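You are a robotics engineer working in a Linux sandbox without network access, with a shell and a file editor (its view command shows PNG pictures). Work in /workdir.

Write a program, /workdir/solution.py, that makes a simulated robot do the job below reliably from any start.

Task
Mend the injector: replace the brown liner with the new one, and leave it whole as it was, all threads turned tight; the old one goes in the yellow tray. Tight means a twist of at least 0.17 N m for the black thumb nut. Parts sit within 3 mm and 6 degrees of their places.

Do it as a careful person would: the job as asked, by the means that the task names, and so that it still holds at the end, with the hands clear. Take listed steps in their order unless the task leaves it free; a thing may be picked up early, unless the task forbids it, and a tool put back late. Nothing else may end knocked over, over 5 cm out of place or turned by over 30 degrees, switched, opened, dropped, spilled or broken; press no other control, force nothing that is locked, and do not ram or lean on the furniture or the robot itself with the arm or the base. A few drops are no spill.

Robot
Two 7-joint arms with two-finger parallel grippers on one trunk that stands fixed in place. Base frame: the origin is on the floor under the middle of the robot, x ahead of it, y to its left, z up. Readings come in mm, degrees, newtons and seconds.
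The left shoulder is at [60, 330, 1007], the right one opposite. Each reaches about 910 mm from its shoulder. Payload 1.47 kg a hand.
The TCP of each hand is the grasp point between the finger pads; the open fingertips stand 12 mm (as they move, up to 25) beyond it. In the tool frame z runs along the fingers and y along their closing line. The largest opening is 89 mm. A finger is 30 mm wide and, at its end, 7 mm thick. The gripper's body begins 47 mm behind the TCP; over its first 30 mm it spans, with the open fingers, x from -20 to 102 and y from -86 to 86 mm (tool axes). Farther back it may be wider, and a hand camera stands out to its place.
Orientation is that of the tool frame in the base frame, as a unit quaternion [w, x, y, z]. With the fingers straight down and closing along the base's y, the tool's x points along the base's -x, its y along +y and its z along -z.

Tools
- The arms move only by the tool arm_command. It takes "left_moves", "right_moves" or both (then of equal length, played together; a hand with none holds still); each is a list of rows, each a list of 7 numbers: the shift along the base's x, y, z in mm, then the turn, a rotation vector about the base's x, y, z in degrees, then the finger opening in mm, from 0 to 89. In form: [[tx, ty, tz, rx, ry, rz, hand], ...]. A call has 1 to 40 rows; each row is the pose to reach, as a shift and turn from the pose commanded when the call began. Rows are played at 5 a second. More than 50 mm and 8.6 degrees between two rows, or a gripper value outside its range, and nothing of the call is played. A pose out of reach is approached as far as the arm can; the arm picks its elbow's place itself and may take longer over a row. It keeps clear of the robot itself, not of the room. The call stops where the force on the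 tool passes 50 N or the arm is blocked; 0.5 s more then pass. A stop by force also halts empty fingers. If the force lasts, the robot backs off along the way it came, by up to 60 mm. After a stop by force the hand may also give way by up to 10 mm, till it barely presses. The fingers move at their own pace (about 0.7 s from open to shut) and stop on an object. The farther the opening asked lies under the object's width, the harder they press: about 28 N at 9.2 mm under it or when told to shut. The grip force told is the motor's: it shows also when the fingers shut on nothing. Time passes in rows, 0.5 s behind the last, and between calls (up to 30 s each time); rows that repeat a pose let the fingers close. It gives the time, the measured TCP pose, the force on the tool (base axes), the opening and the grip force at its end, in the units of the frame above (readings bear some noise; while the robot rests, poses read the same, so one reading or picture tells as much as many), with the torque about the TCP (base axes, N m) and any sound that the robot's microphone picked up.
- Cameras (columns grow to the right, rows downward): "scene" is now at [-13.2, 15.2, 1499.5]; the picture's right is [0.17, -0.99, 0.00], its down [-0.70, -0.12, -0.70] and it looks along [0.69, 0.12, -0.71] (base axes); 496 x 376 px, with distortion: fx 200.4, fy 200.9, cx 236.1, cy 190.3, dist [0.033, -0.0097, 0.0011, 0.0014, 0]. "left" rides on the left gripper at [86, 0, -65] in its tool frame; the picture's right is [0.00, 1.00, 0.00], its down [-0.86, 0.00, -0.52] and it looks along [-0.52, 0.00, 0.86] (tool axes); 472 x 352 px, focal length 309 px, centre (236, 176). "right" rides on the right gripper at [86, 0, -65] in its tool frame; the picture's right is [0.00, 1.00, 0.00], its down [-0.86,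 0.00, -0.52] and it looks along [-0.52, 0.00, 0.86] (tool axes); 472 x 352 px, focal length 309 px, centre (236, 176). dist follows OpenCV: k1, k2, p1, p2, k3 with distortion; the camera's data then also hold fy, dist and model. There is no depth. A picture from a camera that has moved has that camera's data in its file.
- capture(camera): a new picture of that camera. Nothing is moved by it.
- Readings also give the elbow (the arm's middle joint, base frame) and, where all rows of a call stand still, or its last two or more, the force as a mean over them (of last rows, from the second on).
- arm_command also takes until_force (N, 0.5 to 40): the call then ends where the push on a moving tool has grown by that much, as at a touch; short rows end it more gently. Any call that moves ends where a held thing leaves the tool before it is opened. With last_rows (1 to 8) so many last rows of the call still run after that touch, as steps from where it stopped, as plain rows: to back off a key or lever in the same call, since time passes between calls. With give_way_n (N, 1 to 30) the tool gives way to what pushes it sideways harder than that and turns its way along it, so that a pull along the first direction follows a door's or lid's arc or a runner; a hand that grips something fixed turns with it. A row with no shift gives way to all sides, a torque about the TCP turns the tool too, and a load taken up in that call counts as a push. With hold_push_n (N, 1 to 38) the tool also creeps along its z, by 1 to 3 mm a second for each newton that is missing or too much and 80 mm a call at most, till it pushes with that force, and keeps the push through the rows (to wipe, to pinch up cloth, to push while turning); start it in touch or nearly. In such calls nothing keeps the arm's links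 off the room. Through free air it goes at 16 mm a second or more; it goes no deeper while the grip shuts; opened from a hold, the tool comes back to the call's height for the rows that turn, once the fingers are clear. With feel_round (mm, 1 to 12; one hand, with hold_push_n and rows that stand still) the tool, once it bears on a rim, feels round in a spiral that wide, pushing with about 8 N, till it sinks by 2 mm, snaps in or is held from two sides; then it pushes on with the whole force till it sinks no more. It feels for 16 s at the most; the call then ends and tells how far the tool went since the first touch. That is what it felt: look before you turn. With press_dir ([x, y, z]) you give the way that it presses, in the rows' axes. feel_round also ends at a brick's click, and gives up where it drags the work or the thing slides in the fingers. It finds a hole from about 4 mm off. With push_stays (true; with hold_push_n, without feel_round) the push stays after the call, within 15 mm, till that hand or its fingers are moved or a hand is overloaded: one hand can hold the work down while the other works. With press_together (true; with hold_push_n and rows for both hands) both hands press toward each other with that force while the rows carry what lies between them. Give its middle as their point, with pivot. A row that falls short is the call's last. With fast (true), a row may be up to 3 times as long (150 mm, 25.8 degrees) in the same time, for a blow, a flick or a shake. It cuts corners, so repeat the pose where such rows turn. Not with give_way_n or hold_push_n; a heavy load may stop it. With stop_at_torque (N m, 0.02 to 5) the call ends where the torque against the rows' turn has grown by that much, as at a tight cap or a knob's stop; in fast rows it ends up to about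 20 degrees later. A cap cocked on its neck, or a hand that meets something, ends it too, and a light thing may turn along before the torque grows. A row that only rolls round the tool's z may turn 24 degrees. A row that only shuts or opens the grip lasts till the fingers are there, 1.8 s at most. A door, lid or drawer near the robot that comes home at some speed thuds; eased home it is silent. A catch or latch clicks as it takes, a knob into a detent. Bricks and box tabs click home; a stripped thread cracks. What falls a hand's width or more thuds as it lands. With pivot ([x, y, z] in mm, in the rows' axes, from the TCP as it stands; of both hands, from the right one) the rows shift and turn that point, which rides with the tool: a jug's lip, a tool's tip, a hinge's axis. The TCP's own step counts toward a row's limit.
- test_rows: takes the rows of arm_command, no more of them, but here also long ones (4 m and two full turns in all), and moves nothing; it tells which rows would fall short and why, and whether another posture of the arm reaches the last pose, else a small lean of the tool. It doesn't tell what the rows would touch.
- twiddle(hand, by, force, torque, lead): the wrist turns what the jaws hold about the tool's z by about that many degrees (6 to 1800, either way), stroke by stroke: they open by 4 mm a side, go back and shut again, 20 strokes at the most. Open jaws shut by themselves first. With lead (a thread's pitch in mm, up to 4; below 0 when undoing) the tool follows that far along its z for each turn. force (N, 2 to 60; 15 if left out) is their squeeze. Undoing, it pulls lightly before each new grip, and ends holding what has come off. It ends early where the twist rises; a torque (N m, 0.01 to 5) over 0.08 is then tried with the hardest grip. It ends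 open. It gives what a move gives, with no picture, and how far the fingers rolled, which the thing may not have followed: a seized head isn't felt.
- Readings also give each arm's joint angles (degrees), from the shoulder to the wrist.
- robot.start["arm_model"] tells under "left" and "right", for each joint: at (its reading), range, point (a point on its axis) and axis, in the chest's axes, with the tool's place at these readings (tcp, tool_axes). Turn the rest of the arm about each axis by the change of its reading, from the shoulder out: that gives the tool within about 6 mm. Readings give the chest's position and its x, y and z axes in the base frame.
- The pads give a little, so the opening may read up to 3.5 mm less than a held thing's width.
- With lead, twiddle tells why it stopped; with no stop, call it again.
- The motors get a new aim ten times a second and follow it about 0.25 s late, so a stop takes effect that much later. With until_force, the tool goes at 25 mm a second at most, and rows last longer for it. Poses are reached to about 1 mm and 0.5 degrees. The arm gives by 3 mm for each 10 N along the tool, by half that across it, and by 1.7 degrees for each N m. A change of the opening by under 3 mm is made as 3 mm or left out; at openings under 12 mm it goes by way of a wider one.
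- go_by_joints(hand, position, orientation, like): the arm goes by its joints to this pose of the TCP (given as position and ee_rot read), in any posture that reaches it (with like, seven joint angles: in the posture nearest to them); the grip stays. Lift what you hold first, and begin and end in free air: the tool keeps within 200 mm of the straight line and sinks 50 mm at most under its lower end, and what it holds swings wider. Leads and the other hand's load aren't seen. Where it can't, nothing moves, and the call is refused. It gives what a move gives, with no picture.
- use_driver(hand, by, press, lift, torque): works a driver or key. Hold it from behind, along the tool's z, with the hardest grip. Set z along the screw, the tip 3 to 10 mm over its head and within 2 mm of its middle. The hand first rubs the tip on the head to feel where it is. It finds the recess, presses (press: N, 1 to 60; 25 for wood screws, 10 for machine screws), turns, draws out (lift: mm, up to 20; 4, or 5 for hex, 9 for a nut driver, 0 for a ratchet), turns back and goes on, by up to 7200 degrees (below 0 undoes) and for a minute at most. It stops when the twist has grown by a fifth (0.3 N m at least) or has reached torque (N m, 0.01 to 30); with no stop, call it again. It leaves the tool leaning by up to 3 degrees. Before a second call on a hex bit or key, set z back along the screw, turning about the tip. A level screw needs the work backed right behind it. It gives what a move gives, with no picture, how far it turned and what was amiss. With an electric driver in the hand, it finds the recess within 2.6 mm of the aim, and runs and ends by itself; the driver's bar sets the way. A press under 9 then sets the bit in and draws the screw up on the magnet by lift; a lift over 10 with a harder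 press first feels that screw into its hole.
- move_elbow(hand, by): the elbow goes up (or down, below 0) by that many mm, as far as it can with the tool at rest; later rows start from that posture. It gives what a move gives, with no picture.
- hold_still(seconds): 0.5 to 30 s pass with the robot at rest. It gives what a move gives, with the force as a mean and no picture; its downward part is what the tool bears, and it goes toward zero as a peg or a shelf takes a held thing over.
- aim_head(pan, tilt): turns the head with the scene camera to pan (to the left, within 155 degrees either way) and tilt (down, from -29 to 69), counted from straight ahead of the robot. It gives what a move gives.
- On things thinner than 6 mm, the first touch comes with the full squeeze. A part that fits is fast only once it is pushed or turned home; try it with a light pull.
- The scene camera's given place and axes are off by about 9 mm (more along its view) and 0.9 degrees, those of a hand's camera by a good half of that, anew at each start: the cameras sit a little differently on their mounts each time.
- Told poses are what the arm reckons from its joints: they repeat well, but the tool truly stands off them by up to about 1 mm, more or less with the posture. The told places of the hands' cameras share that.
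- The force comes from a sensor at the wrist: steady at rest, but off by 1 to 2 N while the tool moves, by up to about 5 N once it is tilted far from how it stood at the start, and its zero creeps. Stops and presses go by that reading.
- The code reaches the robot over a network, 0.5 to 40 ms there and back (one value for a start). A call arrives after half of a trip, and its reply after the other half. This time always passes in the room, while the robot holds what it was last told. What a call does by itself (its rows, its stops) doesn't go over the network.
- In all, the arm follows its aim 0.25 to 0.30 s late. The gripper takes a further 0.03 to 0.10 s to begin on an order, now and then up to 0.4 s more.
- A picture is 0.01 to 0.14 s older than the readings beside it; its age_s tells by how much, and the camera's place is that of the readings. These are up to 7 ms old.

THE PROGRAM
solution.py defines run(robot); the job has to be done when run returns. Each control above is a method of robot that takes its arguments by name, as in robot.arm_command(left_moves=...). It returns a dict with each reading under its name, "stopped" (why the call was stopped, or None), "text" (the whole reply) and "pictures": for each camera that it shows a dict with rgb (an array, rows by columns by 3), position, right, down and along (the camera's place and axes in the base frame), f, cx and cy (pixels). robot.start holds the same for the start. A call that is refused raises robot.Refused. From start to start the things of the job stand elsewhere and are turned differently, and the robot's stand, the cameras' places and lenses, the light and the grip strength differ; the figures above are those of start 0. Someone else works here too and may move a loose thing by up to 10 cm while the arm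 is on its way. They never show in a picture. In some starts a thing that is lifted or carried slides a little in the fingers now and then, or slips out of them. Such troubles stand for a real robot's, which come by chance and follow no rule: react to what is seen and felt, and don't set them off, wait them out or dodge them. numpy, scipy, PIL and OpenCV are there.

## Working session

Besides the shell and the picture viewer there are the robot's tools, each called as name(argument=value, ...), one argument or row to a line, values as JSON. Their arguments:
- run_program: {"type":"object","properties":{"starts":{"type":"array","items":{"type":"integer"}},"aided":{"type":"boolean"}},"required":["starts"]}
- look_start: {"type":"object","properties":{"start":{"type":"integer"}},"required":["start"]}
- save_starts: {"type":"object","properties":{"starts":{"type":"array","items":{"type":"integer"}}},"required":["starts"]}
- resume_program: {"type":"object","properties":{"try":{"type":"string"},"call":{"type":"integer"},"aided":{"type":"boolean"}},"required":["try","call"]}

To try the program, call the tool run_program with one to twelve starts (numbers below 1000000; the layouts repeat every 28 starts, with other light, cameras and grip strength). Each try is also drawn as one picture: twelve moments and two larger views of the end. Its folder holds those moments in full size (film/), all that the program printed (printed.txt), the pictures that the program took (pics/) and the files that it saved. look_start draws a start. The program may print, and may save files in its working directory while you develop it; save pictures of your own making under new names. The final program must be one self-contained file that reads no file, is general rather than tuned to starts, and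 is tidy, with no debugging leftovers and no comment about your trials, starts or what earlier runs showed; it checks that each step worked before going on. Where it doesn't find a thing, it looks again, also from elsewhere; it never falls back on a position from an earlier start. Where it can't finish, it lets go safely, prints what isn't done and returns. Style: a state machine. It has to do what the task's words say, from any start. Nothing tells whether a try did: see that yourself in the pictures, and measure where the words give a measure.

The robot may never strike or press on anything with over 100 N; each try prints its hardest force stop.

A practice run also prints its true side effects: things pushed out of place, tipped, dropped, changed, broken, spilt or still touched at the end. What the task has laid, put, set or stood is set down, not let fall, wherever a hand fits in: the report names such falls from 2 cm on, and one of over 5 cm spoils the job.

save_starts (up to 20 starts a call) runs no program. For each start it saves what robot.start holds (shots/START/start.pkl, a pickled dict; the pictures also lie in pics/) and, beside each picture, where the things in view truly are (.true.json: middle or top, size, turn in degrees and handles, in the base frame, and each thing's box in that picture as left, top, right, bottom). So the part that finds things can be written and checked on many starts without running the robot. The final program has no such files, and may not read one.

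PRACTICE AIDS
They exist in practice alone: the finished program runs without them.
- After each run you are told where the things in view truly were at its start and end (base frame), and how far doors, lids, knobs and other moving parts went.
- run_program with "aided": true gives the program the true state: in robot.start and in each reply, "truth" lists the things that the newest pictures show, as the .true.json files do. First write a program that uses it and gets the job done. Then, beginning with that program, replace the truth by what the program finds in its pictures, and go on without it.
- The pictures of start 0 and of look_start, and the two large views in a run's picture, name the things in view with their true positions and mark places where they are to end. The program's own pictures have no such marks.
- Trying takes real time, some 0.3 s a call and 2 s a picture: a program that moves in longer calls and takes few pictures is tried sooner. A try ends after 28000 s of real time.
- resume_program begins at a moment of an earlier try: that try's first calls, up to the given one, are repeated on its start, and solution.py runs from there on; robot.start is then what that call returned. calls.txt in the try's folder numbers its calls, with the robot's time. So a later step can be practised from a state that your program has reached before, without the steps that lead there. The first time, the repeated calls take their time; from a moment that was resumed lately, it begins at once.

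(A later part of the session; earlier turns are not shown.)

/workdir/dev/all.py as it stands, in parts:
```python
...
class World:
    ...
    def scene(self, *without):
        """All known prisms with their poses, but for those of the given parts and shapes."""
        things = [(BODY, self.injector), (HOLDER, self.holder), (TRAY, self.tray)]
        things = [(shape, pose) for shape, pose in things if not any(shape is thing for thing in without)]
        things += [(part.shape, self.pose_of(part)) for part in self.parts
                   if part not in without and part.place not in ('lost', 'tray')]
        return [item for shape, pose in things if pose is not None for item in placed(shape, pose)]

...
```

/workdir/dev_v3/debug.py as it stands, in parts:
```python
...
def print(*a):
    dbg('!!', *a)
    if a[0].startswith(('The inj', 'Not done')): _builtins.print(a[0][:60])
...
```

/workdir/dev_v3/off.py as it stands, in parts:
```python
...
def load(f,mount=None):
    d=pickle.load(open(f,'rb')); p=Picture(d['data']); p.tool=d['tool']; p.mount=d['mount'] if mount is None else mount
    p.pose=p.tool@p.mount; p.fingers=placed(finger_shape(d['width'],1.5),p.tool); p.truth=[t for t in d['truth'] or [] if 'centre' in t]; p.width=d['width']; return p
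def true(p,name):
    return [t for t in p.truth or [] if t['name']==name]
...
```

```bash
cd /workdir/dev; cat t_why.py t_plan.py t_all.py t_all.sh | cut -c1-220; python3 - <<'EOF'
import json,glob
t=json.load(open(glob.glob('/workdir/shots/1/pics/*scene.true.json')[0]))
t=t if isinstance(t,list) else t.get('things',t)
for x in t:
    if 'holder' in x.get('name',''): print(x)
EOF
```

```text
exec(open('/workdir/dev/t_plan.py').read().split("if __name__")[0])
from collections import Counter
def why(h,w,pl,part,pose):
    got={}
    orig=pl.possible
    def spy(choices,obs):
        got['c'],got['o']=choices,obs; return iter(())
    pl.possible=spy; pl.grasp(part,pose,False); pl.possible=orig
    obs=got['o']; out=[]
    for merit,pos,yaw,pitch,lean,stands in sorted(got['c'],key=lambda c:(c[2],c[3])):
        tool=stance(pos,yaw,pitch); r=''
        if h.slack(stance(pos+35*UP,yaw,pitch))<=3: r='reach'
        else:
            for rise in (0,12,35,60):
                t=stance(pos+rise*UP,yaw,pitch); P=apply(t,obs.gripper_points)
                if (obs.back+0.5*(P[:,2]-BENCH)-P[:,0]).min()<0.2: r='back'; break
                hit=[(pr.colour,g.colour) for pr,ps in obs.scene for g in obs.gripper if min(distance_to([(pr,ps)],apply(t,edges_of([g],10))).min(),distance_to([(g,t)],apply(ps,edges_of([pr]))).min())<0.2]
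                if hit: r='%s/%s@%d'%(*hit[0],rise); break
        out.append((round(yaw-h.mid_yaw(pos)),int(pitch),r))
    return list(dict.fromkeys(out))
if __name__=='__main__':
  for s in map(int,sys.argv[1:]):
    h,w,pl=setup(s); rng=np.random.default_rng(s)
    if s in(14,20,24): w.injector=shift(*(-30*heading(bearing(w.injector[:3,3]-h.shoulder))))@w.injector
    print('start',s,'back',w.back,'inj',w.injector[:3,3])
    for part in w.parts[:4]:
        out,pose=cycle(h,w,pl,part,w.pose_of(part),True); part.place,part.pose='bench',pose
    for part,tilt in((w.head,101),(w.nuts[0],90),(w.ring,90),(w.old,90)):
      keep=part.place,part.pose; n=0
      while n<6:
            pose=turn(z=rng.uniform(0,360))@turn(y=tilt)@turn(z=90); c=apply(pose,corners_of(part.shape))
            pose=shift(*(w.injector[:3,3]+rng.normal(size=3)*[70,110,0]-at(c.mean(0),c[:,2].min())))@pose
            pts=apply(pose,edges_of(part.shape)); part.place,part.pose='astray',pose
            if distance_to(w.scene(part),pts).min()<1 or w.room[Plan.cells(pts)].min()<1: continue
            n+=1
            if not pl.grasp(part,pose,False): print('  ',part.name[4:9],pose[:2,3].round(),'r%.0f d%.0f'%(apart(pose[:3,3],h.shoulder),distance_to(w.scene(part),pts).min()),why(h,w,pl,part,pose),flush=True)
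      part.place,part.pose=keep
exec(open('/workdir/dev/off.py').read())
dbg=lambda *a:None
class R: pass
def setup(s,run='017'):
    r=R(); r.start=pickle.load(open(f'/workdir/shots/{s}/start.pkl','rb')); r.test_rows=lambda **k: {'text':'every row is in reach'}
    h=Hand(r,'left'); w=World(h)
    ck=pickle.load(open(sorted(glob.glob(f'/workdir/runs/{run}_start{s}/ck*.pkl'))[0],'rb'))
    vars(w).update(ck['world']); w.set_holder(w.holder); h.reply=ck['reply']
    return h,w,Planner(h,w)
def settle(part,pose):
    t=tilt_of(pose)
    if part.reversible and t>90: pose=part.turned_over(pose); t=180-t
    rest=min(part.rests,key=lambda r:abs(r-t)-part.rests[r])
    ax=np.cross(UP,pose[:3,2]); ax=ax/max(length(ax),1e-9); m=apply(pose,part.middle)
    pose=shift(*m)@turn(*(ax*(rest-t)))@shift(*-m)@pose
    return shift(z=BENCH-apply(pose,corners_of(part.shape))[:,2].min())@pose,rest
def cycle(h,w,pl,part,pose,plain):
    out=''
    for k in range(6):
        g=pl.grasp(part,pose,plain)
        if not g:
            part.pose=pose; g=pl.bar_grasp(part) if part is w.head else None
            if not g: return out+' NOGRASP',None
            slant=np.degrees(np.arctan(pose[2,2]/pose[2,1])); out+=' BAR(x%.0f z%.0f)'%(apply(inverse(pose),g[0])[0],g[0][2]-BENCH-24.7); pose=pose@shift(z=5)@turn(x=slant)@shift(z=-5); out+='t%.0f'%tilt_of(pose)
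            g=(*g,g[2],False)
        pos,yaw,pitch,lean,stands=g
        if part.reversible and (stance(pos,yaw,lean)@inverse(stance(pos,yaw,pitch))@pose)[2,2]<0: pose=part.turned_over(pose)
        part.place,part.pose,part.lean='hand',inverse(stance(pos,yaw,pitch))@pose,lean; part.square=stands and (part is w.new or plain and not pitch)
        out+=' %.0f>%.0f'%(pitch,lean)
        try:
            if part is w.old: return out+(' ok' if pl.discarding(part) else ' NOTRAY'),None
            if part is w.new and stands: pl.fitting_yaw(part); return out+' ok',None
            c=pl.parking(part)
        except Trouble as e: return out+' NOPLACE',None
        pose,rest=settle(part,stance(*c)@part.pose); part.place,part.pose='astray',pose
        if rest==0: return out+' ok',pose
    return out+' LOOP',None
if __name__=='__main__':
  for s in map(int,sys.argv[1:]):
    h,w,pl=setup(s); rng=np.random.default_rng(s); t0=time.time()
    if s in(14,20,24): w.injector=shift(*(-30*heading(bearing(w.injector[:3,3]-h.shoulder))))@w.injector
    print('start',s,end=': ')
    for part in w.parts:
        if part is w.new: w.old.place='tray'
        keep=part.place,part.pose
        out,pose=cycle(h,w,pl,part,w.pose_of(part),True); print(out,end=';')
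        part.place,part.pose=('bench',pose) if pose is not None else keep
    print(' %.0fs'%(time.time()-t0))
    for part,tilts in((w.head,(101,0)),(w.nuts[0],(90,180,49)),(w.ring,(90,)),(w.new,(90,)),(w.old,(90,))):
      keep=part.place,part.pose
      for tilt in tilts:
        res=[]; t0=time.time()
        while len(res)<4:
            pose=turn(z=rng.uniform(0,360))@turn(y=tilt)@turn(z=90); c=apply(pose,corners_of(part.shape))
            pose=shift(*(w.injector[:3,3]+rng.normal(size=3)*[70,110,0]-at(c.mean(0),c[:,2].min())))@pose
            pts=apply(pose,edges_of(part.shape)); part.place,part.pose='astray' if tilt else 'bench',pose
            if distance_to(w.scene(part),pts).min()<1 or w.room[Plan.cells(pts)].min()<1: continue
            out,_=cycle(h,w,pl,part,pose,not tilt)
            if 'ok' not in out: out+='(r%.0f d%.0f)'%(apart(pose[:3,3],h.shoulder),distance_to(w.scene(part),pts).min())
            res.append(out)
        print('  ',part.name[4:9],tilt,' |'.join(res),'%.0fs'%(time.time()-t0),flush=True)
      part.place,part.pose=keep
exec(open('/workdir/dev/t_ep.py').read())
if sys.argv[1]=='make':
    eps=pickle.load(open('/workdir/tmp/eps.pkl','rb'))
    for ep in eps:
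        c=np.array(ep['t']['centre'],float); ep['spot']=c+[0,0,12] if ep['k']==2 else c+(heading(ep['t']['yaw']+90)*28 if ep['k']>3 and ep['t']['tilt']==90 else 0)
    for pat in sys.argv[2:]: eps+=inspections(pat,range(6))
    pickle.dump(eps,open('/workdir/tmp/eps2.pkl','wb'))
    from collections import Counter; print(len(eps),sorted(Counter((e['k'],e['t']['tilt']) for e in eps).items()))
else:
    eps=pickle.load(open('/workdir/tmp/eps2.pkl','rb')); sel=[i for i,e in enumerate(eps) if eval(sys.argv[1],dict(k=e['k'],t=e['t']['tilt'],i=i,z=e['t']['centre'][2]))]
    for i in sel[int(sys.argv[2])::int(sys.argv[3])]: check(i,eps[i])
export OMP_NUM_THREADS=1; n=$(nproc); for j in $(seq 0 $((n-1))); do timeout 560 python3 t_all.py "$1" $j $n > /tmp/ta$j.txt 2>&1 & done; wait; cat /tmp/ta[0-9]*.txt | sort -k2 -n
{'name': 'liner holder', 'centre': [634.0, 410.0, 767.0], 'size': [70.0, 60.0, 35.0], 'yaw': -107.0, 'tilt': 0, 'foot_top_z': [750.0, 785.0], 'box': [175, 156, 197, 176]}
```

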